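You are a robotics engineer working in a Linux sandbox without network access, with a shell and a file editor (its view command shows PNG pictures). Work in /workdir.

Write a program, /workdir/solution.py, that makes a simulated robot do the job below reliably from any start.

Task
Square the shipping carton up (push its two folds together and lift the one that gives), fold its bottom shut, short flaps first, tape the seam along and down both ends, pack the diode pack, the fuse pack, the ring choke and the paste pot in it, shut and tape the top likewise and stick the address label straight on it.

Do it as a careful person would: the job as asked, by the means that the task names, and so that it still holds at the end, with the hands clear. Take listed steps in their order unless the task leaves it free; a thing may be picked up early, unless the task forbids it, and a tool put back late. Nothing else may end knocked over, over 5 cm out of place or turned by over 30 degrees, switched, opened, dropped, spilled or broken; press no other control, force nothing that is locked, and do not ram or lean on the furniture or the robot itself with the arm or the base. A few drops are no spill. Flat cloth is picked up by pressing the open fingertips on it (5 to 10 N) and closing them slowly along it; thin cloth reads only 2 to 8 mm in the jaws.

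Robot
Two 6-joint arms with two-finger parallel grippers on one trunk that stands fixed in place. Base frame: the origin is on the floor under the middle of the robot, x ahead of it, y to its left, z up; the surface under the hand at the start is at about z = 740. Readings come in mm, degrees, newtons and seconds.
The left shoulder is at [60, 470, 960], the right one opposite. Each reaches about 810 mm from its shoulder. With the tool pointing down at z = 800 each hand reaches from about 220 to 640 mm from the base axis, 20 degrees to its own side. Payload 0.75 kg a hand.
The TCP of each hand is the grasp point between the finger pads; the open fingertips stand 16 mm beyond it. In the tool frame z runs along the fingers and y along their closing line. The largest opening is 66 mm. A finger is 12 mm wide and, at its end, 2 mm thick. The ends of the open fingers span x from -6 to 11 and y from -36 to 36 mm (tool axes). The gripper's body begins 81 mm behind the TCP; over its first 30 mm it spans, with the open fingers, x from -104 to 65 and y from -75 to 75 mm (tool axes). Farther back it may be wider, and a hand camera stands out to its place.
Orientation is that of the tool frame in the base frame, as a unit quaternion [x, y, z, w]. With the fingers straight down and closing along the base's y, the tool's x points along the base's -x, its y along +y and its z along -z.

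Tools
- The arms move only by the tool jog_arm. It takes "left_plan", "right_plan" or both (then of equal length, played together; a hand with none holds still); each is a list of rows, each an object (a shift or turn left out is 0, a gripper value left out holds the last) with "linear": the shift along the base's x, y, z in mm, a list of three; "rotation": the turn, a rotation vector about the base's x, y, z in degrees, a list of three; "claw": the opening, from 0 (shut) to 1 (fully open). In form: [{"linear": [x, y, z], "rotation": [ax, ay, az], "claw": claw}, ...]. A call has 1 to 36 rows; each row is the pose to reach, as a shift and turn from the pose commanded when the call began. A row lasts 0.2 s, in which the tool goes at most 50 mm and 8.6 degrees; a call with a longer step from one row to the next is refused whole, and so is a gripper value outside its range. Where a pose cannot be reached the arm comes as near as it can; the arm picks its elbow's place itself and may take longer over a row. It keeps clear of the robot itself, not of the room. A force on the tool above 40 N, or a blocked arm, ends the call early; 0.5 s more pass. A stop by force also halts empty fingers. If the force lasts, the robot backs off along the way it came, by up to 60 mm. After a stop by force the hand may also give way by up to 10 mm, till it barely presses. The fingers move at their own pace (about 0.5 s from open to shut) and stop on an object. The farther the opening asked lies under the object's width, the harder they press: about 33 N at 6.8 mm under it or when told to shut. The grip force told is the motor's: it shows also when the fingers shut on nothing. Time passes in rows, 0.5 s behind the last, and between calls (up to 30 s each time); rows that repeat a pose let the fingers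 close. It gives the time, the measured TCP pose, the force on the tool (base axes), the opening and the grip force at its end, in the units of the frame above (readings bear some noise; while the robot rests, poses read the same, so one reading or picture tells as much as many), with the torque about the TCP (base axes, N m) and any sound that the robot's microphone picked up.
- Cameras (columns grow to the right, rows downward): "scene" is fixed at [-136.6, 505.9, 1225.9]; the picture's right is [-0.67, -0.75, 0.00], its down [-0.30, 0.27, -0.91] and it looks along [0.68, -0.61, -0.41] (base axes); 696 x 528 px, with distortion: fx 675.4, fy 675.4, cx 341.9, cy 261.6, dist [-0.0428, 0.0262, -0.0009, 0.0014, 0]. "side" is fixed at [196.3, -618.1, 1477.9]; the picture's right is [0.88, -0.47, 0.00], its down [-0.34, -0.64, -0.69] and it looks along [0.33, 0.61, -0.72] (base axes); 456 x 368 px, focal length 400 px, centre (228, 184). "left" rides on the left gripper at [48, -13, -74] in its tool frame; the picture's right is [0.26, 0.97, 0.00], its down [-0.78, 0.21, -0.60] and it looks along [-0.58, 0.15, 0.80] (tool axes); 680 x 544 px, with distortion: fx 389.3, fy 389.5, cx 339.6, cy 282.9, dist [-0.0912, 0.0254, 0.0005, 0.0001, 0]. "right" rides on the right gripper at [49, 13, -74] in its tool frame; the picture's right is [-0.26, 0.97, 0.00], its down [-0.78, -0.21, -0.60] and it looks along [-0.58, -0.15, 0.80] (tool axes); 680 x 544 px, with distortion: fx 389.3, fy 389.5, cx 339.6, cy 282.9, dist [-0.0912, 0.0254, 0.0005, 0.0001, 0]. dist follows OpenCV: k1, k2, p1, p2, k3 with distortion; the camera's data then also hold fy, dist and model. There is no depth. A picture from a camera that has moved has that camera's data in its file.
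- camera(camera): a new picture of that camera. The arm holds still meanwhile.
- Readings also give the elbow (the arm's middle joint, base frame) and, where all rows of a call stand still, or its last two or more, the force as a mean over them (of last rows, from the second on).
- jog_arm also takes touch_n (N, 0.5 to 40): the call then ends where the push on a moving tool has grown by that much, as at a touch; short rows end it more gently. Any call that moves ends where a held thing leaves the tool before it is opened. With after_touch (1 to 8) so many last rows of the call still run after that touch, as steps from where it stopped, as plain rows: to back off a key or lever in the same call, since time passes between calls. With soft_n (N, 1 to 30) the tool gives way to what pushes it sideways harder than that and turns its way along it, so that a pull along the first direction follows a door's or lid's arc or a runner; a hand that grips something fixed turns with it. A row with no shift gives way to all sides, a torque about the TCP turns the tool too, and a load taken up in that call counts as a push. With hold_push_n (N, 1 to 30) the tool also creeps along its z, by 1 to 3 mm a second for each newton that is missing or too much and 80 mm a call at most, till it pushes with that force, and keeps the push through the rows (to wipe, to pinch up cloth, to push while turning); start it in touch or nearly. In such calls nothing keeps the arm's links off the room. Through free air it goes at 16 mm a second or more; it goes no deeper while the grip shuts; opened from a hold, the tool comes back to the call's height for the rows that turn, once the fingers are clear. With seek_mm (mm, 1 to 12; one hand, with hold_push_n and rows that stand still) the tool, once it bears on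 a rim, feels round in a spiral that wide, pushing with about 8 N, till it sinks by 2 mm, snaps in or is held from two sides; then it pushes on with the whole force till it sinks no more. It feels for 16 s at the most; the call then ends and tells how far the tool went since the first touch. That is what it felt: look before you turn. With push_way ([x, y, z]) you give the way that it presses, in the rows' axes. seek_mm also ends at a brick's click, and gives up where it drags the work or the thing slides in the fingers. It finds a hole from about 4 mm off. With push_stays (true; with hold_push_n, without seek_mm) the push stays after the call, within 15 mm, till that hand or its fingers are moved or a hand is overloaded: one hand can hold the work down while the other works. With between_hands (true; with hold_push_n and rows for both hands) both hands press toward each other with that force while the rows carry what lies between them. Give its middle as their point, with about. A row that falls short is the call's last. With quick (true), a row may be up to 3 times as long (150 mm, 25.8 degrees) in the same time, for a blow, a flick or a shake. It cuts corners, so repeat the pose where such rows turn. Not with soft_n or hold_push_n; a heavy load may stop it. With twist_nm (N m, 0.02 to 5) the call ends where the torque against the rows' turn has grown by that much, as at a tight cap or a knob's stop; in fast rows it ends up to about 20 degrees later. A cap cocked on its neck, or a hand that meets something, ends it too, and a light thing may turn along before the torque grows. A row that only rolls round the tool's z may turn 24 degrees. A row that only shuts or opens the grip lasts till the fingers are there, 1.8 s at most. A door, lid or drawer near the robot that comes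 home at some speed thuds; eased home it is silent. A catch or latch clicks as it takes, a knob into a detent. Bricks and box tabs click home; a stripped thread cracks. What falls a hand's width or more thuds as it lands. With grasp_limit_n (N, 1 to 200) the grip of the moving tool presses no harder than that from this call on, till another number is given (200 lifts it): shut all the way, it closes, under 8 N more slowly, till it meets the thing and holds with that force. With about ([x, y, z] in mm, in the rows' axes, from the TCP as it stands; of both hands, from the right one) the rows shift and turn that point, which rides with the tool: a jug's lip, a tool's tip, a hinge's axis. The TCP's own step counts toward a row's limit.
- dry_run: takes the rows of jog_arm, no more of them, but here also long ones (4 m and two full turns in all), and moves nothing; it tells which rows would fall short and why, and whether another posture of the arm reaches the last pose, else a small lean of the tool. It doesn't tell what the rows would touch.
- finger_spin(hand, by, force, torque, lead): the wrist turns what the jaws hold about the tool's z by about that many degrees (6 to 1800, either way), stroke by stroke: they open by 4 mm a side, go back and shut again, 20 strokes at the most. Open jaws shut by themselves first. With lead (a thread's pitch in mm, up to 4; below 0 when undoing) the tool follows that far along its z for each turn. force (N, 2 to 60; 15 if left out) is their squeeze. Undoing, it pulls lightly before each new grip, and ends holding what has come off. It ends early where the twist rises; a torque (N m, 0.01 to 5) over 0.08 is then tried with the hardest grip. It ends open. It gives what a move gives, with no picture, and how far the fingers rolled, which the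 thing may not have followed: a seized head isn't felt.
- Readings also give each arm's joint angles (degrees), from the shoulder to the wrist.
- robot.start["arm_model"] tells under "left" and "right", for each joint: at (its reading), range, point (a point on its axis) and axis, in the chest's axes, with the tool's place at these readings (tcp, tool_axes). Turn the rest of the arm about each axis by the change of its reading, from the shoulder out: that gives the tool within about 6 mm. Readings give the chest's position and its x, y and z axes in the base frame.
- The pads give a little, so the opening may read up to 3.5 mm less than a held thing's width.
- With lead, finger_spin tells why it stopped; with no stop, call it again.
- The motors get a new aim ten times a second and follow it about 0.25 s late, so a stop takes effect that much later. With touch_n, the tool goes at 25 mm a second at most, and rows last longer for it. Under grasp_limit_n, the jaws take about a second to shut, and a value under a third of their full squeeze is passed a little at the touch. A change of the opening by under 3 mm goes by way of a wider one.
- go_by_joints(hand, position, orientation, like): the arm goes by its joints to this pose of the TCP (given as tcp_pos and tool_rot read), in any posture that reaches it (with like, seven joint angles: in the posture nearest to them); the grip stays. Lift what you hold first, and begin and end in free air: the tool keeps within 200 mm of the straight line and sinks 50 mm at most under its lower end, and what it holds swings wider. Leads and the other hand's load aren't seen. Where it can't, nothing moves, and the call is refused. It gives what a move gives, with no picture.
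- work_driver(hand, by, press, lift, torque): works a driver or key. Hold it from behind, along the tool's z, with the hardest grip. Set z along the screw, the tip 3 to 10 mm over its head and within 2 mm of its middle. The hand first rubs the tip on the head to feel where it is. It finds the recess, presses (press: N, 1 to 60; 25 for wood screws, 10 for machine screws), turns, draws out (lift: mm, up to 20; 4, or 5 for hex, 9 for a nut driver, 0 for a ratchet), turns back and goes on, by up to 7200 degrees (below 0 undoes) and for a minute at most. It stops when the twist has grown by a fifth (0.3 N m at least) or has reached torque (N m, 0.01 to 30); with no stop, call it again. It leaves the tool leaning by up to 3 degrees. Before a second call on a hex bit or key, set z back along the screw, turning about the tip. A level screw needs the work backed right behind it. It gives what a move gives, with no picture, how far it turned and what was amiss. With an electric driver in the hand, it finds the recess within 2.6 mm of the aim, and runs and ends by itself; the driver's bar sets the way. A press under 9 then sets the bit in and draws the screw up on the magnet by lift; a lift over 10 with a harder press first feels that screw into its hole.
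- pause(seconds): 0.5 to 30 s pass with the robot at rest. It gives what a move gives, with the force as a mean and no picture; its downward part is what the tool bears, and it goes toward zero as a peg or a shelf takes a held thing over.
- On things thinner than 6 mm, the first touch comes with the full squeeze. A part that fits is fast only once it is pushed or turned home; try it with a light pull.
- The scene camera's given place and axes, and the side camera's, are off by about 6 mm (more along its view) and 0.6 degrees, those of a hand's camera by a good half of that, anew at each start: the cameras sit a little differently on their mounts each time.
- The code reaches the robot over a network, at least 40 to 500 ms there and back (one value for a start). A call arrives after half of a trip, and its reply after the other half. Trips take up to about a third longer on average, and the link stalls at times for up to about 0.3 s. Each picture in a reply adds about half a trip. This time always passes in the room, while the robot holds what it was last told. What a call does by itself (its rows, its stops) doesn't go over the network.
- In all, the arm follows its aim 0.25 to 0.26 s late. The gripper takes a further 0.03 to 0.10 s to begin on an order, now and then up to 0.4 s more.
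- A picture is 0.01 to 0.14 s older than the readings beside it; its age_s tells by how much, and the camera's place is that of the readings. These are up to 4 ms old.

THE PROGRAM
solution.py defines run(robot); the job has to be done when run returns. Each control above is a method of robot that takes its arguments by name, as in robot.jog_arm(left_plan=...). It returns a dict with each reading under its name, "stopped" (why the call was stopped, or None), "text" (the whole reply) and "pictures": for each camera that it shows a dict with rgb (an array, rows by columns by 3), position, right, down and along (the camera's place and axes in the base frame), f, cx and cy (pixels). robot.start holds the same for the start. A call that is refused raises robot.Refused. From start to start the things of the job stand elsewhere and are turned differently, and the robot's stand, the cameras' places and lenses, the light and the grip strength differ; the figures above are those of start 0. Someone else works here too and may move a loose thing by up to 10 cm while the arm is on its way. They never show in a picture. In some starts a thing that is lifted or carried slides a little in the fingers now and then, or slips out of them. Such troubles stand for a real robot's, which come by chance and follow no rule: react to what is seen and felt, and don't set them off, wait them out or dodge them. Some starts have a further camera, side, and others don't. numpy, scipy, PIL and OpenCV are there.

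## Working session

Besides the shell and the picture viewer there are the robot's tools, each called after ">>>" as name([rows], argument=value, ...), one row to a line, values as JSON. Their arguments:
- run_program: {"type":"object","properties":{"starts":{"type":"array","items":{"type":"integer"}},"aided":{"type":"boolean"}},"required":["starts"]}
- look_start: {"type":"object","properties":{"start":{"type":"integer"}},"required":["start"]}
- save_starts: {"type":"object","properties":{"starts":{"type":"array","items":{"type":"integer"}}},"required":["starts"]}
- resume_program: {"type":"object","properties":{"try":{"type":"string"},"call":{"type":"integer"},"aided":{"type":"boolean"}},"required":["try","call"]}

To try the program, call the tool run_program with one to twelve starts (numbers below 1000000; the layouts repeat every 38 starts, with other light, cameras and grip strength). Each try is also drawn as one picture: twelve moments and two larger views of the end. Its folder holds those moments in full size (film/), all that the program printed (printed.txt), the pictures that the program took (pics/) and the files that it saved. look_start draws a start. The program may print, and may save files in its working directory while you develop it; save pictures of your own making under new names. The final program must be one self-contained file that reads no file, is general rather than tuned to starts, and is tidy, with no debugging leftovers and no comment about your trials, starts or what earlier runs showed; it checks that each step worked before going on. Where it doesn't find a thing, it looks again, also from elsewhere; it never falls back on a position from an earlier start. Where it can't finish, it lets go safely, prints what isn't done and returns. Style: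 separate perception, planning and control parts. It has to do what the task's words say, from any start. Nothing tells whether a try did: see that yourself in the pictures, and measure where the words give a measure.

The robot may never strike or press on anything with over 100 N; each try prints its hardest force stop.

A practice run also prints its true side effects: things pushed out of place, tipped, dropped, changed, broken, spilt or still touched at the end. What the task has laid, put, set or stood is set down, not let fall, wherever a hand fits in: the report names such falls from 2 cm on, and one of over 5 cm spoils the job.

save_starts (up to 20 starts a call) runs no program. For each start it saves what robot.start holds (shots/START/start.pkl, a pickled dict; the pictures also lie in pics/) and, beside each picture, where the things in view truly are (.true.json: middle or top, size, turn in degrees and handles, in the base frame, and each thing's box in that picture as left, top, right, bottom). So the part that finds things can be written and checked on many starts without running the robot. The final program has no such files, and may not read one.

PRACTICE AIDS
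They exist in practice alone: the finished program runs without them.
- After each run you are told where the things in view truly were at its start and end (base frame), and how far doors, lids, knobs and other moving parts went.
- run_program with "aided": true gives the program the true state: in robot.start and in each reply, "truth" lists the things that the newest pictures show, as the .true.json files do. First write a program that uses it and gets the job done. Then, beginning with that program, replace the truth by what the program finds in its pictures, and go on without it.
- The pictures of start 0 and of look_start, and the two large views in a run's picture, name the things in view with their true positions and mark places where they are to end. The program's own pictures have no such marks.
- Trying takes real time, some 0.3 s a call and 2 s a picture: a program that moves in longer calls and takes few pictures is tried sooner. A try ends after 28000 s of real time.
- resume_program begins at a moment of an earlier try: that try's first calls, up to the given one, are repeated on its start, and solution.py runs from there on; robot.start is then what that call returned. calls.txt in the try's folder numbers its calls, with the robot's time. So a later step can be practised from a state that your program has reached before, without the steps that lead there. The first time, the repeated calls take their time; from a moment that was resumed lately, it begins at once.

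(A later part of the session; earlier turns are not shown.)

```bash
cd /workdir && cat prog/c_perception.py
```

```text
from b_models import *


# ======================================================================================
# Perception: the hand cameras' pictures, their calibration, and models fitted to colours
# ======================================================================================

FOCAL, CENTRE, PICTURE = 365.0, np.array([340.0, 283.0]), (680, 544)


class View:
    """A hand camera's picture, freed of distortion, with the pixels that the arms may hide."""

    def __init__(self, hand, picture, readings, frame, arms):
        self.hand, self.readings, self.frame = hand, readings, frame
        lens = np.array([[picture['f'], 0, picture['cx']], [0, picture.get('fy', picture['f']), picture['cy']], [0, 0, 1]])
        ideal = np.array([[FOCAL, 0, CENTRE[0]], [0, FOCAL, CENTRE[1]], [0, 0, 1]])
        maps = cv2.initUndistortRectifyMap(lens, np.array(picture.get('dist', np.zeros(5)), float), None, ideal, PICTURE, cv2.CV_32FC1)
        self.rgb = cv2.remap(picture['rgb'], *maps, cv2.INTER_LINEAR, borderMode=cv2.BORDER_REPLICATE)
        hidden = 1 - cv2.remap(np.ones(picture['rgb'].shape[:2], np.uint8), *maps, cv2.INTER_NEAREST)
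        local = apply(inverse(frame), arms[:, :3])
        for centre, radius in zip(local, arms[:, 3]):
            if centre[2] > radius + 25 and np.abs(centre[:2]).max() < 2 * centre[2]:
                pixel = CENTRE + FOCAL * centre[:2] / centre[2]
                size = FOCAL * (radius + 6) * np.linalg.norm(centre) / centre[2] ** 2
                cv2.circle(hidden, tuple(pixel.astype(int)), int(size), 2, -1)
        dark = cv2.dilate((cv2.blur(self.rgb, (3, 3)).max(-1) < 75).astype(np.uint8), np.ones((5, 5), np.uint8))
        self.seen = (hidden == 0) | ((hidden == 2) & (dark == 0))
        red, green, blue = cv2.split(np.log(cv2.GaussianBlur(self.rgb, (0, 0), 0.7).astype(np.float32) + 4))
        self.tints, self.light = np.dstack([red - green, blue - green]), green

    def balance(self, table_tint):
        """From here on colours and brightness are told against the bench mat's."""
        self.tints -= table_tint
        mat = self.seen & (self.like((0, 0), 0.08) > 0.5)
        self.light -= np.percentile(self.light[mat], 60) if mat.sum() > 2000 else 5.0
        return self

    def like(self, tint, radius):
        """For each pixel, from 0 to 1, whether it has that tint."""
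        distance = np.hypot(self.tints[..., 0] - tint[0], self.tints[..., 1] - tint[1])
        return np.clip(0.5 + 2 * (1 - distance / radius), 0, 1)

    def above(self, light):
        return np.clip(0.5 + (self.light - light) / 0.2, 0, 1)

    def project(self, points):
        local = (np.asarray(points, float) - self.frame[:3, 3]) @ self.frame[:3, :3]
        return CENTRE + FOCAL * local[..., :2] / np.maximum(local[..., 2:], 20)

    def rays(self, pixels):
        flat = (np.asarray(pixels, float) - CENTRE) / FOCAL
        rays = np.concatenate([flat, np.ones(flat.shape[:-1] + (1,))], -1) @ self.frame[:3, :3].T
        return rays / np.linalg.norm(rays, axis=-1, keepdims=True)


def find_tracks(views):
    """Spots that several pictures show. For each sighting: the spot's number, the view's, and the pixel."""
    sift, matcher = cv2.SIFT_create(1200, contrastThreshold=0.025, enable_precise_upscale=True), cv2.BFMatcher()
    pixels, looks = [], []
    for view in views:
        mask = cv2.erode(view.seen.astype(np.uint8), np.ones((15, 15), np.uint8))
        spots, described = sift.detectAndCompute(cv2.cvtColor(view.rgb, cv2.COLOR_RGB2GRAY), mask)
        pixels.append(np.array([spot.pt for spot in spots]).reshape(-1, 2))
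        looks.append(np.sqrt(described / described.sum(1, keepdims=True)) if len(spots) > 10 else None)
    starts = np.cumsum([0] + [len(found) for found in pixels])
    pairs = []
    for a, b in itertools.combinations([k for k, look in enumerate(looks) if look is not None], 2):
        matches = np.array([(best.queryIdx, best.trainIdx) for best, second in matcher.knnMatch(looks[a], looks[b], 2)
                            if best.distance < 0.78 * second.distance], int).reshape(-1, 2)
        normal = np.cross(views[a].rays(pixels[a][matches[:, 0]]), unit(views[b].frame[:3, 3] - views[a].frame[:3, 3]))
        matches = matches[np.abs((normal * views[b].rays(pixels[b][matches[:, 1]])).sum(1)) < sin(14)]
        if len(matches) >= 12:
            _, agree = cv2.findEssentialMat(pixels[a][matches[:, 0]], pixels[b][matches[:, 1]], FOCAL, tuple(CENTRE),
                                            cv2.USAC_ACCURATE, 0.999, 1.2)
            if agree is not None and agree.sum() >= 11:
                pairs.append(matches[agree[:, 0] > 0] + starts[[a, b]])
    if not pairs:
        raise Trouble('the pictures share no features')
    pairs = np.vstack(pairs)
    _, spot = connected_components(coo_matrix((np.ones(len(pairs)), pairs.T), (starts[-1],) * 2), directed=False)
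    owner = np.repeat(np.arange(len(views)), np.diff(starts))
    single = np.unique(np.column_stack([spot, owner]), axis=0, return_index=True)[1]
    kept = single[np.bincount(spot[single])[spot[single]] >= 3]
    return np.unique(spot[kept], return_inverse=True)[1], owner[kept], np.vstack(pixels)[kept]


def calibrate(views):
    """Adjusts each arm's joint offsets and camera mount until all the pictures agree.

    Returns offsets and mount by hand, the spots that were found, and the error left in the angles.
    """
    spot, owner, pixels = find_tracks(views)
    count = spot.max() + 1
    prior = np.tile((0.5, 0.5, 0.5, 3, 3, 3, 0.35, 0.35, 0.35, 2.5, 2.5, 2.5), 2) ** -2.0
    values = np.zeros((2, 12))

    def summed(terms):
        total = np.zeros((count,) + terms.shape[1:])
        np.add.at(total, spot, terms)
        return total

    def result():
        return {hand: (row[:6].copy(), MOUNT[hand] @ pose(from_rotvec(row[6:9]), row[9:])) for hand, row in zip(HANDS, values)}

    rays = np.array([views[k].rays(pixel) for k, pixel in zip(owner, pixels)])
    across = np.eye(3) - rays[:, :, None] * rays[:, None, :]
    origins = np.array([view.frame[:3, 3] for view in views])[owner] + 400 * rays
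    across += 0.002 * np.eye(3)
    points = np.linalg.solve(summed(across), summed(across @ origins[..., None]))[..., 0]
    for width in (40, 25, 16, 10, 6, 4, 3, 2, 1.5, 1, 1, 0.8, 0.8, 0.8):
        errors, by_point, by_value = np.zeros((len(spot), 2)), np.zeros((len(spot), 2, 3)), np.zeros((len(spot), 2, 24))
        for k, view in enumerate(views):
            offsets, mount = result()[view.hand]
            view.frame = forward(view.hand, view.readings + offsets) @ mount
            mine, rotation = owner == k, view.frame[:3, :3]
            seen = points[spot[mine]]
            errors[mine] = pixels[mine] - view.project(seen)
            local = apply(inverse(view.frame), seen)
            depth = np.maximum(local[:, 2], 50)[:, None, None]
            by_point[mine] = FOCAL / depth * (rotation.T[:2] - local[:, :2, None] / depth * rotation[:, 2])
            pivots, axes, _ = joint_axes(view.hand, view.readings + offsets)
            pivots, axes = np.vstack([pivots] + [view.frame[:3, 3]] * 3), np.vstack([axes, rotation.T])
            motion = np.concatenate([np.radians(np.cross(axes, seen[:, None] - pivots)),
                                     np.broadcast_to(rotation.T, (len(seen), 3, 3))], 1)
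            first = 12 * HANDS.index(view.hand)
            by_value[mine, :, first:first + 12] = -by_point[mine] @ motion.transpose(0, 2, 1)
        misses = np.linalg.norm(errors, axis=1)
        weights = (1 / (width * (1 + (misses / width) ** 2)) ** 2)[:, None, None]
        point_rows, value_rows = (np.swapaxes(by * weights, 1, 2) for by in (by_point, by_value))
        loose = np.linalg.inv(summed(point_rows @ by_point) + 1e-6 * np.eye(3))
        coupling, pull = summed(value_rows @ by_point), summed(point_rows @ errors[..., None])
        normal = (value_rows @ by_value).sum(0) - (coupling @ loose @ coupling.transpose(0, 2, 1)).sum(0) + np.diag(prior)
        step = np.linalg.solve(normal, (value_rows @ errors[..., None]).sum(0)[:, 0]
                               - (coupling @ loose @ pull).sum(0)[:, 0] - prior * values.ravel())
        values += step.reshape(2, 12)
        points += (loose @ (pull - coupling.transpose(0, 2, 1) @ step[:, None]))[..., 0].clip(-60, 60)
    doubt = np.sqrt(np.diag(np.linalg.inv(normal))).reshape(2, 12)[:, :6].max()
    return result(), points[summed(1.0 * (misses < 1.2)) >= 3], doubt if np.mean(misses < 1.2) > 0.6 else np.inf


def table_tint(views):
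    tints = np.vstack([view.tints[view.seen & (view.light > 4)][::11] for view in views])
    greenness = -tints[:, 0] - 0.3 * tints[:, 1]
    return np.median(tints[(greenness > np.percentile(greenness, 92) - 0.08)], axis=0)


def find_card(spots, table):
    """A block for the leaning instruction card, from the spots that lie in its plane."""
    spots = spots[(spots[:, 2] > table + 25) & (np.abs(spots[:, 0] - 760) < 200)]
    rng = np.random.default_rng(0)
    trials = [(a, unit(np.cross(b - a, c - a) + 1e-9)) for a, b, c in rng.choice(spots, (300, 3))]
    members = [np.abs((spots - point) @ normal) < 3 for point, normal in trials if 0.3 < abs(normal[2]) < 0.7]
    printed = spots[max(members, key=np.sum)]
    normal = np.linalg.svd(printed - printed.mean(0), full_matrices=False)[2][2]
    frame = pose(axes_from(normal * np.sign(normal[2]), Z), printed.mean(0))
    across = np.percentile(apply(inverse(frame), printed)[:, 1], (0.5, 99.5))
    foot = (table - frame[2, 3]) / frame[2, 0]
    spare = max((420 - np.ptp(across)) / 2, 0) + 15
    return [block(frame, (foot - 20, across[0] - spare, -40), (foot + 305, across[1] + spare, 0))]


# Each colour function tells for each pixel whether it speaks for the thing (1) or against it (-1).
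BOARD_TINT, TAPE_TINT, RED_TINT, GREY_TINT = (0.39, -0.27), (0.62, -0.74), (1.2, -0.03), (0.16, 0.1)


def board_colour(view):
    unsure = np.maximum(view.like(TAPE_TINT, 0.35), view.like(RED_TINT, 0.5))
    return np.minimum(2 * view.like(BOARD_TINT, 0.23) - 1 + unsure, 1) * view.above(-1.6)


def red_colour(view):
    return 2 * view.like(RED_TINT, 0.6) * view.above(-2.2) - 1


def paper(view):
    return view.like((0.2, 0.05), 0.13) * view.above(0.12)


def label_colour(view):
    return 2 * cv2.morphologyEx(paper(view), cv2.MORPH_CLOSE, np.ones((7, 7), np.uint8)) - 1


def dark_colour(view):
    return view.like(GREY_TINT, 0.11) * (1 - view.above(-0.3)) - view.like((0, 0), 0.09)


def bench_colour(view):
    unsure = np.maximum.reduce([view.like(BOARD_TINT, 0.15), view.like(TAPE_TINT, 0.35), view.like(RED_TINT, 0.6)])
    return 2 * view.like((0, 0), 0.1) * view.above(-1) - 1 + unsure


def tape_colour(view):
    return 2 * view.like(TAPE_TINT, 0.3) - 1


def pack_colour(tint):
    def colour(view):
        own = view.like(tint, 0.62) * view.above(-2.2)
        close = cv2.dilate(cv2.erode(own, np.ones((3, 3), np.uint8)), np.ones((45, 45), np.uint8))
        printed = np.maximum(own, paper(view) * close)
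        return 2 * cv2.morphologyEx(printed, cv2.MORPH_CLOSE, np.ones((7, 7), np.uint8)) - 1
    return colour


def choke_colour(view):
    wire = view.like((0.62, -1.15), 0.55) * view.above(-2)
    return 2 * cv2.morphologyEx(wire, cv2.MORPH_CLOSE, np.ones((7, 7), np.uint8)) - 1


def pot_colour(view):
    return 2 * view.like(GREY_TINT, 0.1) * view.above(-0.55) - 1


def disc(centre, radius, heights):
    return np.array([(centre[0] + radius * cos(a), centre[1] + radius * sin(a), z) for a in range(0, 360, 20) for z in heights])


def brick(low, high):
    return corners(block(WORLD, low, high))


@dataclass
class Looks:
    """How a rigid thing shows: its colour, convex parts in its frame, and the height of its outline."""
    colour: object
    parts: list
    height: float
    period: int = 360
    good_fit: float = 0.5

    @property
    def centre(self):
        return np.append(np.mean([part[:, :2].mean(0) for part in self.parts], axis=0), 0)

    def centred(self):
        return replace(self, parts=[part - self.centre for part in self.parts])


def pack_looks(name, tint):
    return Looks(pack_colour(tint), [corners(standing(WORLD, GOODS[name]))], GOODS[name][2] * 0.7, 180)


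LOOKS = {'diode pack': pack_looks('diode pack', (-0.6, 0.75)), 'fuse pack': pack_looks('fuse pack', (1.15, -0.85)),
         'ring choke': Looks(choke_colour, [np.vstack([disc((0, 0), 23, (6, 16)), disc((0, 0), 18, (0, 22))])], 14, 10),
         'paste pot': Looks(pot_colour, [disc((0, 0), 23, (8, 30))], 25, 10),
         'label': Looks(label_colour, [corners(standing(WORLD, np.append(LABEL_SIZE, 0.3)))], 0, 180),
         'tray': Looks(dark_colour, [corners(standing(WORLD, TRAY_SIZE))], 8, 180),
         'gun': Looks(red_colour, [disc((-107, 59), 36.7, (23.5,)), brick((-296, 22, -14), (-167, 42, 13))], 15),
         'flat carton': Looks(board_colour, [corners(solid) for solid in flat_carton(WORLD).blocks()], 6, 180)}


def cover(view, parts):
    """A window of the picture and the mask, in it, of the convex parts."""
    outlines = [view.project(part) for part in parts]
    spread = np.vstack(outlines)
    low = np.clip(spread.min(0) - 12, 0, np.subtract(PICTURE, 1)).astype(int)
    high = np.clip(spread.max(0) + 12, low + 1, PICTURE).astype(int)
    mask = np.zeros((high - low)[::-1], np.uint8)
    for outline in outlines:
        cv2.fillConvexPoly(mask, cv2.convexHull(((outline - low) * 8).astype(np.int32)), 1, cv2.LINE_8, 3)
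    return np.s_[low[1]:high[1], low[0]:high[0]], mask


def fit(views, colour, shape, steps, rounds=6):
    """The values, sought from zero on, at which the parts shape(values) cover the colour best.

    Also returns how well they do: the agreement just inside and outside the outline, from -1 to 1.
    """
    maps = [(colour(view) * view.seen).astype(np.float32) for view in views]

    def score(values):
        parts = shape(values)
        covers = [cover(view, parts) for view in views]
        return sum(cv2.mean(votes[window], mask)[0] * cv2.countNonZero(mask) for votes, (window, mask) in zip(maps, covers))

    values, steps = np.zeros(len(steps)), np.array(steps, float)
    best = score(values)
    for _ in range(rounds):
        for _ in range(8):
            start = values
            for step in np.diag(steps)[steps > 0]:
                for trial in (values + step, values - step):
                    if (found := score(trial)) > best:
                        values, best = trial, found
                        break
            if values is start:
                break
            if (found := score(2 * values - start)) > best:
                values, best = 2 * values - start, found
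        steps /= 2
    inside, outside = [], []
    for view, votes in zip(views, maps):
        window, mask = cover(view, shape(values))
        rim, seen = np.ones((11, 11), np.uint8), view.seen[window]
        inside.append(votes[window][seen & (mask > cv2.erode(mask, rim))])
        outside.append(votes[window][seen & (mask < cv2.dilate(mask, rim))])
    inside, outside = np.concatenate(inside), np.concatenate(outside)
    return values, (inside.mean() - outside.mean()) / 2 if min(len(inside), len(outside)) > 250 else -1.0


def nudged(frame, values):
    """The frame shifted along x and y, turned about the vertical, and raised."""
    return pose(rot_z(values[2]) @ frame[:3, :3], frame[:3, 3] + (values[0], values[1], values[3] if len(values) > 3 else 0))


def search(views, looks, near, reach, swing):
    """The likeliest place within reach and swing of the frame near, from a map as seen from above."""
    cell, size = 4.0, max(np.abs(np.vstack(looks.parts)[:, :2]).max() * 1.42, 30) + 16
    half, border = int(size / cell), int((reach + size) / cell) + 1
    grid = np.arange(-border, border + 1) * cell
    plane = near[:3, 3] + np.dstack([*np.meshgrid(grid, grid), np.full((len(grid),) * 2, looks.height)])
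    votes = counts = 0
    for view in views:
        pixels = view.project(plane).astype(np.float32)
        votes = votes + cv2.remap((looks.colour(view) * view.seen).astype(np.float32), pixels, None, cv2.INTER_LINEAR)
        counts = counts + cv2.remap(view.seen.astype(np.float32), pixels, None, cv2.INTER_LINEAR)
    above = (votes / (counts + 0.3)).astype(np.float32)
    found = []
    for turned in np.arange(-min(swing, looks.period / 2), min(swing, looks.period / 2 - 1) + 1, 10):
        mask = np.zeros((2 * half + 1,) * 2, np.uint8)
        for part in looks.parts:
            outline = (part @ (rot_z(turned) @ near[:3, :3]).T)[:, :2] / cell + half
            cv2.fillConvexPoly(mask, cv2.convexHull(outline.round().astype(np.int32)), 1)
        rim = cv2.dilate(mask, np.ones((7, 7), np.uint8)) - mask
        match = cv2.matchTemplate(above, (mask / mask.sum() - 0.7 * rim / rim.sum()).astype(np.float32), cv2.TM_CCORR)
        _, best, _, corner = cv2.minMaxLoc(match)
        found.append((best, *(np.array(corner) + half - border) * cell, turned))
    return nudged(near, max(found)[1:])


def locate(views, name, near, reach=130, swing=180, rise=0):
    """The frame of a rigid thing and how well it fits; with rise its height is measured too."""
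    if not views:
        return near, -1.0
    looks, centre = LOOKS[name].centred(), pose(None, LOOKS[name].centre)
    start = search(views, looks, near @ centre, reach, swing) if reach else near @ centre
    values, quality = fit(views, looks.colour, lambda v: [apply(nudged(start, v), part) for part in looks.parts],
                          (6, 6, 4 * (looks.period > 10), rise), 5)
    return nudged(start, values) @ inverse(centre), quality


def giving_way(views, middle):
    """The flat carton's frame with x toward the fold that gives: the slots of its upper side lie nearer the other."""
    def light(along):
        slot = [(along, side * across, 11) for side in (-1, 1) for across in range(55, 111, 2)]
        lines = [np.concatenate([seen_values(view, view.light, apply(middle, np.add(slot, shift * X))) for view in views])
                 for shift in range(-6, 7)]
        return min(line.mean() if len(line) > 10 else np.nan for line in lines)
    return middle @ flat_pose(0, 0, 0, 180) if light(30) < light(-30) - 0.25 else middle


def locate_carton(views, carton, flaps=()):
    """The carton as the views show it, and how well it fits; the named up flaps are measured too."""
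    def changed(start, values):
        return replace(start, frame=nudged(start.frame, values[:3]),
                       up=tuple(np.clip(start.up + values[4:], -60, 92).tolist())).skewed(start.skew + values[3])

    def fitted(start, steps, rounds):
        values, quality = fit(views, board_colour, lambda v: [corners(solid) for solid in changed(start, v).blocks()], steps, rounds)
        return changed(start, values), quality

    rough, _ = fitted(carton, (32, 32, 8, 0, 0, 0, 0, 0), 3)
    return fitted(rough, (4, 4, 2, 8 * carton.loose, *(16 * (k in flaps) for k in range(4))), 5)


def shows_bench(view, edge):
    """For each pixel whether the front part of the bench lies behind it."""
    rays = view.rays(np.dstack(np.meshgrid(*map(np.arange, PICTURE)))) @ edge[:3, :3]
    camera = apply(inverse(edge), view.frame[:3, 3])
    inward = camera[0] + camera[2] * rays[..., 0] / np.maximum(-rays[..., 2], 1e-6)
    return (inward > 5) & (inward < 430)


def disagreement(view, carton, edge):
    """The share of the carton's image that shows something else, or cardboard that reaches out of it on the bench."""
    window, part = cover(view, [corners(solid) for solid in carton.blocks()])
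    mask, margin = np.zeros(PICTURE[::-1], np.uint8), np.ones((25, 25), np.uint8)
    mask[window] = part
    votes = board_colour(view) * view.seen
    _, patches = cv2.connectedComponents(cv2.morphologyEx((votes > 0.5).astype(np.uint8), cv2.MORPH_OPEN, margin[:11, :11]))
    own = np.isin(patches, patches[(mask > 0) & (patches > 0)]) & shows_bench(view, edge)
    wrong = ((votes < -0.5) & (cv2.erode(mask, margin) > 0)) | (own & (cv2.dilate(mask, margin) == 0))
    return wrong.sum() / (((mask > 0) & view.seen).sum() + 30000)


def find_edge(views, table):
    """A frame on the bench's near edge, with x pointing inward."""
    ends = np.array([(280, -650, table), (280, 250, table)])

    def parts(values):
        edge = ends + np.outer((values[0] + values[1], values[0] - values[1]), X)
        return [np.array([point + depth * X for point in pair for depth in (0, 330 - point[0])])
                for pair in itertools.pairwise(np.linspace(*edge, 7))]

    values, _ = fit(views, bench_colour, parts, (16, 8), 4)
    return flat_pose(280 + values[0], -200, table, atan2(values[1], 450))


def seen_values(view, image, points):
    """The image's values at those of the points that the view sees."""
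    pixels = view.project(points).round().astype(int)
    columns, rows = pixels[((pixels >= 0) & (pixels < PICTURE)).all(1)].T
    return image[rows, columns][view.seen[rows, columns]]


def share_of(views, colour, points):
    """In what share of the points, as far as the views see them, the colour shows."""
    votes = np.concatenate([seen_values(view, colour(view), points) for view in views])
    return np.mean(votes > 0) if len(votes) > len(points) / 4 else np.nan
```

```bash
cd /workdir && cat prog/e_control.py prog/b_models.py
```

```text
from c_perception import *
from d_stages import *


# ======================================================================================
# Control: soft joints, so each aim is offset by sag, friction and the push that is wanted
# ======================================================================================

SAG = np.array([0, 0.13, 0.12, 0.7, 0.3, 0])        # degrees for each N m of the arm's own weight
LAG = np.array([0.12, 0.7, 0.42, 0.15, 0.2, 0.1])   # degrees by which friction holds a joint back
GIVE = np.array([0.7, 0.13, 0.12, 0.7, 0.3, 6])     # degrees for each N m from outside
ROWS_A_CALL, ROW_LIMIT = 36, (48, 8.3)


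class Stopped(Trouble):
    """The robot ended a move early."""


def own_weight(hand, joints):
    """The torques that gravity puts on the joints."""
    points, axes, tcp = joint_axes(hand, joints)
    middles = ((points[1] + points[2]) / 2, (points[2] + points[3]) / 2, points[3] + 70 * unit(tcp - points[3]))
    torques = np.zeros(6)
    for middle, mass, carriers in zip(middles, (0.8, 0.9, 0.8), (2, 3, 6)):
        moments = np.cross(middle - points[:carriers], -9.81e-3 * mass * Z)
        torques[:carriers] += (axes[:carriers] * moments).sum(1)
    return torques


def wrench(force=(0, 0, 0), moment=(0, 0, 0)):
    return np.append(force, moment).astype(float)


class Arm:
    """One arm's calibration, readings and aim. Joint angles are true ones: readings plus offsets."""

    def __init__(self, hand, reply):
        self.hand = hand
        self.offsets, self.mount, self.tint = np.zeros(6), MOUNT[hand], None
        self.release()
        self.read(reply)
        self.opening = self.gap
        self.let_be()

    def read(self, reply):
        """Takes the readings in; the pose, which is told more finely, refines the joint angles."""
        hand = self.hand
        joints = np.delete(np.array(reply[hand + '_joint angles'], float), 2)
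        tool = forward(hand, joints)
        rotation = Rotation.from_quat(reply[hand + '_tool_rot']).as_matrix() @ tool[:3, :3].T
        error = np.append((reply[hand + '_tcp_pos'] - tool[:3, 3]) / 1000, np.radians(to_rotvec(rotation)))
        motion = jacobian(hand, joints)
        weighted = motion.T * np.repeat((5.0, 0.35), 3) ** 2
        self.readings = joints + np.degrees(np.linalg.solve(weighted @ motion + np.eye(6), weighted @ error))
        self.gap = reply[hand + '_finger_gap']
        self.force, self.moment = np.array(reply[hand + '_ft_force']), np.array(reply[hand + '_moment'])

    @property
    def joints(self):
        return self.readings + self.offsets

    @property
    def tool(self):
        return forward(self.hand, self.joints)

    @property
    def goal(self):
        return forward(self.hand, self.target)

    @property
    def camera(self):
        return self.tool @ self.mount

    def tool_balls(self, gap=None):
        return np.vstack([finger_balls(round(self.opening if gap is None else gap)), self.load, body_balls(self.hand)])

    def balls(self):
        return arm_balls(self.hand, self.target, self.tool_balls())

    def aim(self, joints, slack, push):
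        """The pose to command so that the arm rests in this posture and pushes as wanted."""
        joints = joints - self.offsets
        return forward(self.hand, joints - SAG * own_weight(self.hand, joints) + LAG * slack
                       + GIVE * (jacobian(self.hand, joints).T @ push))

    def let_be(self):
        """Takes the place where the arm is as its aim, as the robot does after a stop."""
        self.target, self.slack, self.push = self.joints, np.zeros(6), wrench()
        self.command = self.aim(self.joints, self.slack, self.push)

    def ease(self):
        """Makes the place where the arm is its goal, so that with the next move it pushes no more."""
        with_gun = self.held and self.held[0] == 'gun'
        self.target, self.push = self.joints, gun_wrench(self.tool, 0 * Z) if with_gun else wrench()

    def observe(self, gain):
        """Corrects the idea of the commanded pose by where the free arm has come to rest."""
        self.command = blend(self.command, self.aim(self.joints, self.slack, self.push), gain)

    def hold(self, name, grip):
        self.held, self.load = (name, grip), load_balls(name, grip)

    def release(self):
        self.held, self.load = None, NO_BALLS

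    def recalibrate(self, offsets, mount, tint):
        self.target = self.target + offsets - self.offsets
        self.offsets, self.mount, self.tint = offsets, mount, tint


def holds(arm):
    """Whether the jaws stand as far apart as the held thing is thick; a label is too thin to tell."""
    name = arm.held[0]
    return name == 'label' or arm.gap > (GOODS[name][2] - 8 if name in GOODS else 9)


def playable(steps, commands):
    """The hands' steps, each ending in its aim, with more put in where an aim lies too far from the last."""
    finer, last = {hand: [] for hand in steps}, commands
    for row in zip(*steps.values()):
        aims = {hand: step[-1] for hand, step in zip(steps, row)}
        parts = int(max((np.array(apart(last[hand], aims[hand])) / ROW_LIMIT).max() for hand in steps)) + 1
        for hand, step in zip(steps, row):
            finer[hand] += [(*step[:-1], blend(last[hand], aims[hand], (k + 1) / parts)) for k in range(parts)]
        last = aims
    return finer


class Rig:
    """Both arms and the cameras."""

    def __init__(self, robot, scene):
        self.robot, self.scene = robot, scene
        self.arms = {hand: Arm(hand, robot.start) for hand in HANDS}
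        self.heard = ''
        self.rng = np.random.default_rng(0)

    def __getitem__(self, hand):
        return self.arms[hand]

    def take(self, reply):
        if 'left_tcp_pos' in reply:
            for arm in self.arms.values():
                arm.read(reply)
        self.heard += ''.join(line for line in reply['text'].splitlines() if line.startswith('heard'))
        return reply

    def play(self, rows, gaps=None, pushes=None):
        """Plays postures for one or both hands, while the pushes go over to the new ones."""
        gaps, pushes = gaps or {}, pushes or {}
        count = max(map(len, rows.values()))
        steps = {}
        for hand, way in rows.items():
            arm = self[hand]
            arm.opening = gaps.get(hand, arm.opening)
            last, slack, steps[hand] = arm.target, arm.slack, []
            wanted = np.append(pushes.get(hand, arm.push), np.zeros(3))[:6]
            for joints, push in zip(list(way) + [way[-1]] * (count - len(way)), np.linspace(arm.push, wanted, count + 1)[1:]):
                slack, last = np.clip(slack + (joints - last) / 0.12, -1, 1), joints
                steps[hand].append((joints, slack, push, arm.aim(joints, slack, push)))
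        steps = playable(steps, {hand: self[hand].command for hand in rows})
        for first in range(0, max(map(len, steps.values())), ROWS_A_CALL):
            plans = {}
            for hand in rows:
                arm, part = self[hand], steps[hand][first:first + ROWS_A_CALL]
                claw = {'claw': min(gaps[hand] / FULL_GAP, 1.0)} if hand in gaps else {}
                plans[hand + '_plan'] = [dict(linear=(aim[:3, 3] - arm.command[:3, 3]).tolist(), **claw,
                                              rotation=to_rotvec(aim[:3, :3] @ arm.command[:3, :3].T).tolist())
                                         for *_, aim in part]
            reply = self.take(self.robot.jog_arm(**plans))
            for hand in rows:
                arm = self[hand]
                arm.target, arm.slack, arm.push, arm.command = steps[hand][first:first + ROWS_A_CALL][-1]
            if reply['stopped'] or 'out of reach' in reply['text']:
                for hand in HANDS if reply['stopped'] else rows:
                    self[hand].let_be()
                raise Stopped(reply['stopped'] or 'out of reach')

    def move(self, step=20, turning=6, hold=0, gaps=None, pushes=None, **goals):
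        """Straight moves through a pose or a list of poses for each hand, in step with each other."""
        goals = {hand: way if isinstance(way, list) else [way] for hand, way in goals.items()}
        legs = max(map(len, goals.values()))
        goals = {hand: [self[hand].goal] + way + way[-1:] * (legs - len(way)) for hand, way in goals.items()}
        tools = {hand: [] for hand in goals}
        for leg in range(legs):
            spans = np.array([apart(way[leg], way[leg + 1]) for way in goals.values()]) / (step, turning)
            count = max(int(np.ceil(spans.max() - 0.01)), 1)
            for hand, way in goals.items():
                tools[hand] += [blend(way[leg], way[leg + 1], k / count) for k in range(1, count + 1)]
        rows = {hand: postures(hand, way + way[-1:] * hold) for hand, way in tools.items()}
        for hand, way in rows.items():
            if not np.abs(np.diff(np.vstack([self[hand].target, way]), axis=0)).max() < 90:
                raise Trouble(f'the {hand} arm cannot follow a straight way')
        self.play(rows, gaps, pushes)

    def stay(self, rows, gaps=None, pushes=None):
        """Changes openings or pushes on the spot."""
        self.play({hand: [self[hand].target] * rows for hand in {*(gaps or ()), *(pushes or ())}}, gaps, pushes)

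    def travel(self, hand, goal, gap=None, spared=(), hold=0):
        """Goes through free air to a pose or a posture."""
        arm = self[hand]
        goal = np.asarray(goal, float) if np.ndim(goal) == 1 else postures(hand, goal)
        if not np.isfinite(goal).all():
            raise Trouble(f'a pose is out of the {hand} arm\'s reach')
        balls = arm.tool_balls(None if gap is None else max(gap, arm.opening))
        way = free_way(hand, arm.target, goal, balls, self.scene.blocks(*spared), self[OTHER[hand]].balls(), self.rng)
        self.play({hand: joint_rows(hand, way) + [goal] * hold}, None if gap is None else {hand: gap})
        arm.observe(0.4)

    def settle(self, *hands, within=1.5, tries=3):
        """Brings free hands closer to their goals."""
        for _ in range(tries):
            rows = {}
            for hand in hands:
                arm = self[hand]
                distance, angle = apart(arm.tool, arm.goal)
                if distance > within or angle > 0.8:
                    arm.observe(1)
                    rows[hand], arm.target = [arm.target] * 2, arm.joints
            if not rows:
                return
            self.play(rows)

    def feel_down(self, *hands):
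        """Lowers the hands until something holds each of them back."""
        for _ in range(7):
            sinking = [hand for hand in hands if (self[hand].tool - self[hand].goal)[2, 3] < 3.5]
            if not sinking:
                return
            self.move(step=3, hold=2, **{hand: shifted(self[hand].goal, -4 * Z) for hand in sinking})
        raise Trouble('the fingertips do not meet the bench')

    def wait(self, seconds):
        self.take(self.robot.pause(seconds=seconds))

    def picture(self, hand):
        picture = self.take(self.robot.camera(camera=hand))['pictures'][hand]
        balls = [np.column_stack(arm_balls(arm.hand, arm.joints, arm.tool_balls(arm.gap))) for arm in self.arms.values()]
        view = View(hand, picture, self[hand].readings, self[hand].camera, np.vstack(balls))
        return view if self[hand].tint is None else view.balance(self[hand].tint)
from a_geometry import *


# ======================================================================================
# Models of the robot and the things. A block is a frame and its three half sizes.
# ======================================================================================

CORNERS = np.array(list(itertools.product((-1, 1), repeat=3)), float)
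MOUNT = {'left': pose(axes_from((-0.5763, 0.1522, 0.803), np.array((0.2565, 0.9666, 0))), (48.4, -12.8, -73.9)),
         'right': pose(axes_from((-0.5763, -0.1522, 0.803), np.array((-0.2565, 0.9666, 0))), (48.4, 12.8, -73.9))}
NO_BALLS = np.zeros((0, 4))


def block(frame, low, high):
    low, high = np.asarray(low, float), np.asarray(high, float)
    return frame @ pose(None, (low + high) / 2), np.abs(high - low) / 2


def corners(solid):
    return apply(solid[0], CORNERS * solid[1])


def balls_in(low, high, radius):
    """Rows of x, y, z and radius that fill a box."""
    axes = [np.linspace(a + radius, b - radius, int(np.ceil((b - a - 2 * radius) / (1.25 * radius))) + 1)
            if b - a > 2 * radius else [(a + b) / 2] for a, b in zip(low, high)]
    centres = np.stack(np.meshgrid(*axes), -1).reshape(-1, 3)
    return np.column_stack([centres, np.full(len(centres), radius)])


def moved_balls(frame, balls):
    return np.column_stack([apply(frame, balls[:, :3]), balls[:, 3]])


@functools.cache
def finger_balls(gap):
    slices = ((13, -3, 9, 4), (6, -4, 10, 6), (-2, -6, 11, 9), (-12, -9, 14, 13), (-25, -14, 18, 18),
              (-42, -18, 22, 22), (-64, -25, 29, 27))
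    return np.vstack([balls_in((low, side * (gap + thick) / 2, z), (high, side * (gap + thick) / 2, z), max(thick / 2, 3))
                      for z, low, high, thick in slices for side in (-1, 1)])


@functools.cache
def body_balls(hand):
    camera = 13 * SIDE[hand]
    return np.vstack([balls_in((-24, -78, -97), (24, 78, -97), 17), balls_in((-5, 0, -215), (-5, 0, -100), 36),
                      balls_in((33, camera - 21, -86), (66, camera + 21, -86), 16),
                      balls_in((25, camera, -105), (55, camera, -105), 14),
                      balls_in((-108, -27, -117), (-35, 27, -117), 22)])


def arm_balls(hand, joints, tool_balls):
    """Centres and radii of the tool's balls, then of the forearm's, for a posture or a stack of them."""
    rotations, elbow, wrist = links(hand, joints)
    tcp = wrist + WRIST_TO_TCP * rotations[5][..., 2]
    share = np.linspace(0, 1, 8)[:, None]
    forearm = elbow[..., None, :] * (1 - share) + wrist[..., None, :] * share
    tool = tcp[..., None, :] + tool_balls[:, :3] @ np.swapaxes(rotations[5], -1, -2)
    return np.concatenate([tool, forearm], -2), np.append(tool_balls[:, 3], (62, 55, 45, 40, 40, 40, 38, 40))


LENGTH, WIDTH, HEIGHT, FLAP, BOARD = 200.0, 140.0, 91.0, 70.0, 3.5
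SHORT_HINGE, LONG_HINGE = 42.0, 45.5
OUTER = np.array([LENGTH + 2 * BOARD, WIDTH + 2 * BOARD, HEIGHT + 2 * BOARD]) / 2
UPRIGHT, SHUT, FLAT = (0, 0, 0, 0), (90, 90, 90, 90), 2.0
LYING = pose(rot_x(90), (0, 0, OUTER[1]))


@dataclass(frozen=True)
class Carton:
    """The frame lies in the middle of the squared carton, x along the seam, z toward the flaps in work.

    skew is the angle between the walls. up and down hold the flaps' angles from straight out,
    for the walls at +x, -x, +y and -y.
    """
    frame: np.ndarray
    skew: float = 90.0
    up: tuple = UPRIGHT
    down: tuple = UPRIGHT

    def walls(self):
        """For each wall: a frame on its inner face with x outward, its half length and its hinges' height."""
        slant = WIDTH * heading(self.skew)
        base = np.array([0, -WIDTH / 2, 0])
        places = ((base + X * LENGTH / 2 + slant / 2, self.skew - 90), (base - X * LENGTH / 2 + slant / 2, self.skew + 90),
                  (base + slant, 90), (base, -90))
        return [(self.frame @ flat_pose(*middle, yaw), half, hinge) for (middle, yaw), half, hinge in
                zip(places, (WIDTH / 2, WIDTH / 2, LENGTH / 2, LENGTH / 2), (SHORT_HINGE,) * 2 + (LONG_HINGE,) * 2)]

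    def blocks(self):
        return [(self.frame @ frame, half) for frame, half in carton_blocks(self.skew, self.up, self.down)]

    def boards(self):
        solids = []
        for (wall, half, hinge), up, down in zip(self.walls(), self.up, self.down):
            solids.append(block(wall, (0, -half, -hinge), (BOARD, half, hinge)))
            for end, angle in ((1, up), (-1, down)):
                flap = wall @ pose(rot_y(-end * angle), (0, 0, end * hinge))
                solids.append(block(flap, (0, 1.5 - half, 0), (BOARD, half - 1.5, end * FLAP)))
        return solids

    def flap(self, index, angle):
        """A frame on the hinge of an up flap at that angle: x out of its outer face, z toward its edge."""
        wall, _, hinge = self.walls()[index]
        return wall @ pose(rot_y(-angle), (0, 0, hinge))

    def points(self):
        """Points spread over the boards."""
        spread = np.array([(0, y, z) for y in np.linspace(-1, 1, 7) for z in (-1, -0.33, 0.33, 1)])
        return np.vstack([apply(frame, spread * half) for frame, half in self.blocks()])

    @property
    def middle(self):
        return apply(self.frame, WIDTH / 2 * (heading(self.skew) - Y))

    @property
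    def standing(self):
        return self.frame[2, 2] > 0.5

    @property
    def lying(self):
        return self.frame[2, 1] > 0.5

    @property
    def pinchable(self):
        return self.skew > 45 and self.frame[2, 2] > -0.5 and max(self.up[2:]) < 15

    @property
    def top(self):
        return self.frame[2, 3] + OUTER[2]

    @property
    def loose(self):
        """Whether the walls can still swing, with no flap folded between them."""
        return max(self.up + self.down) < 45

    def covers(self, point):
        return (np.abs(apply(inverse(self.frame), point)[:2]) < OUTER[:2]).all()

    def at(self, frame):
        return replace(self, frame=frame)

    def skewed(self, skew):
        """The same carton with its walls swung; one that lies keeps its lowest wall, any other its middle."""
        carton = replace(self, skew=float(np.clip(skew, FLAT, 135)))
        return carton if self.lying else carton.at(shifted(self.frame, self.middle - carton.middle))

    def moved(self, shift, swing):
        """The same carton, turned about the vertical through its middle and shifted."""
        return self.at(pose(rot_z(swing), self.middle + shift) @ shifted(self.frame, -self.middle))

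    def on(self, table):
        """The same carton, raised or lowered to rest on the table."""
        return self.at(shifted(self.frame, Z * (table - min(corners(solid)[:, 2].min() for solid in self.blocks()))))

    def footing(self):
        """For a carton that lies on its wall: a frame under that wall's middle, x toward the right fold, z up."""
        return self.frame @ inverse(LYING)


@functools.lru_cache(200)
def carton_blocks(skew, up, down):
    return Carton(WORLD, skew, up, down).boards()


def flat_carton(middle):
    return Carton(middle @ pose(None, (-WIDTH / 2, 0, 0)) @ LYING, FLAT)


# The tape gun's frame lies in its roller: x from the handle to the nose, z along the roller.
GUN_HALF = 29.0
GUN_WEIGHT, GUN_MIDDLE = 5.0, np.array([-113, 43, 0.0])
GUN_BLOCKS = (((-162, 4, -29), (-52, 114, 29)), ((-296, 20, -29), (-160, 44, 20)), ((-60, -14, -29), (14, 40, 35)))
GUN_BALLS = np.vstack([balls_in((-296, 21, -14), (-160, 43, 14), 13), balls_in((-60, -12, -29), (12, 12, 40), 12),
                       balls_in((-50, 12, -29), (-8, 30, 29), 9),
                       [(-107 + 36 * cos(a), 59 + 36 * sin(a), z, 20) for a in range(0, 360, 30) for z in (-9, 9)]])
ROLLER = 12.5

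FEEDER_SIZE = np.array([118, 120, 75.0])
LABEL_SIZE = np.array([114, 76.0])
TRAY_SIZE = np.array([210, 170, 12.0])
TRAY_FLOOR = 5.0
GOODS = {'diode pack': np.array([80, 45, 28.0]), 'fuse pack': np.array([60, 40, 30.0]),
         'ring choke': np.array([46, 46, 22.0]), 'paste pot': np.array([46, 46, 30.0])}
ROUND = ('ring choke', 'paste pot')


def standing(frame, size):
    """The block of a thing whose frame lies in the middle of its foot."""
    return block(frame, size * (-0.5, -0.5, 0), size * (0.5, 0.5, 1))


def load_balls(name, grip):
    """The balls, in the tool's frame, of a thing that is held at the pose grip in its own frame."""
    if name == 'label':
        return np.array([(0, 0, 30, 45.0), (0, -45, 50, 45)])
    size = GOODS.get(name)
    return moved_balls(inverse(grip), GUN_BALLS if size is None else balls_in(size * (-0.5, -0.5, 0), size * (0.5, 0.5, 1), 10))


@dataclass
class Scene:
    """What is known of the room. Until a part of it is seen, a generous block stands for it."""
    table: float = 741.0
    edge: np.ndarray = field(default_factory=lambda: flat_pose(280, -475, 741, 0))
    card: list = field(default_factory=lambda: [block(WORLD, (630, -600, 740), (900, 500, 1020))])
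    carton: Carton = None
    gun: np.ndarray = None
    feeder: np.ndarray = None
    label: np.ndarray = None
    tray: np.ndarray = None
    goods: dict = field(default_factory=dict)

    def solids(self):
        found = {'table': [block(self.edge, (0, -600, -100), (900, 1500, 0))], 'card': self.card,
                 'stand': [block(WORLD, (-300, -700, 600), (170, 700, 835))]
                 + [block(pose(None, place), (-55, -55, -130), (55, 55, 25)) for place in SHOULDER.values()]}
        if self.carton is not None:
            found['carton'] = self.carton.blocks()
        if self.gun is not None:
            found['gun'] = [block(self.gun, *extent) for extent in GUN_BLOCKS]
        if self.feeder is not None:
            found['feeder'] = [standing(self.feeder, FEEDER_SIZE)]
        if self.label is not None:
            found['label'] = [standing(self.label, np.append(LABEL_SIZE, 2))]
        if self.tray is not None:
            found['tray'] = [standing(self.tray, TRAY_SIZE)]
        found.update({name: [standing(frame, GOODS[name])] for name, frame in self.goods.items()})
        if self.feeder is None or self.carton is None:
            found['unseen'] = [block(WORLD, (240, -800, 740), (900, 500, self.table + 90))]
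        return found

    def floor_at(self, point):
        on_tray = (np.abs(apply(inverse(self.tray), point)[:2]) < TRAY_SIZE[:2] / 2).all()
        return self.table + TRAY_FLOOR * on_tray

    def take(self, name):
        """The thing is in a hand now."""
        if name in GOODS:
            self.goods.pop(name, None)
        else:
            setattr(self, name, None)

    def lose(self, name, frame):
        """The thing has left the hand at that frame, and lies about there."""
        below = flat_pose(*frame[:2, 3], self.floor_at(frame[:3, 3]) + GUN_HALF * (name == 'gun'), atan2(-frame[0, 1], frame[1, 1]))
        if name in GOODS:
            self.goods[name] = below
        else:
            setattr(self, name, below)

    def only(self, *names):
        return [solid for name in names for solid in self.solids()[name]]

    def blocks(self, *spared):
        return [solid for name, solids in self.solids().items() if name not in spared for solid in solids]
```

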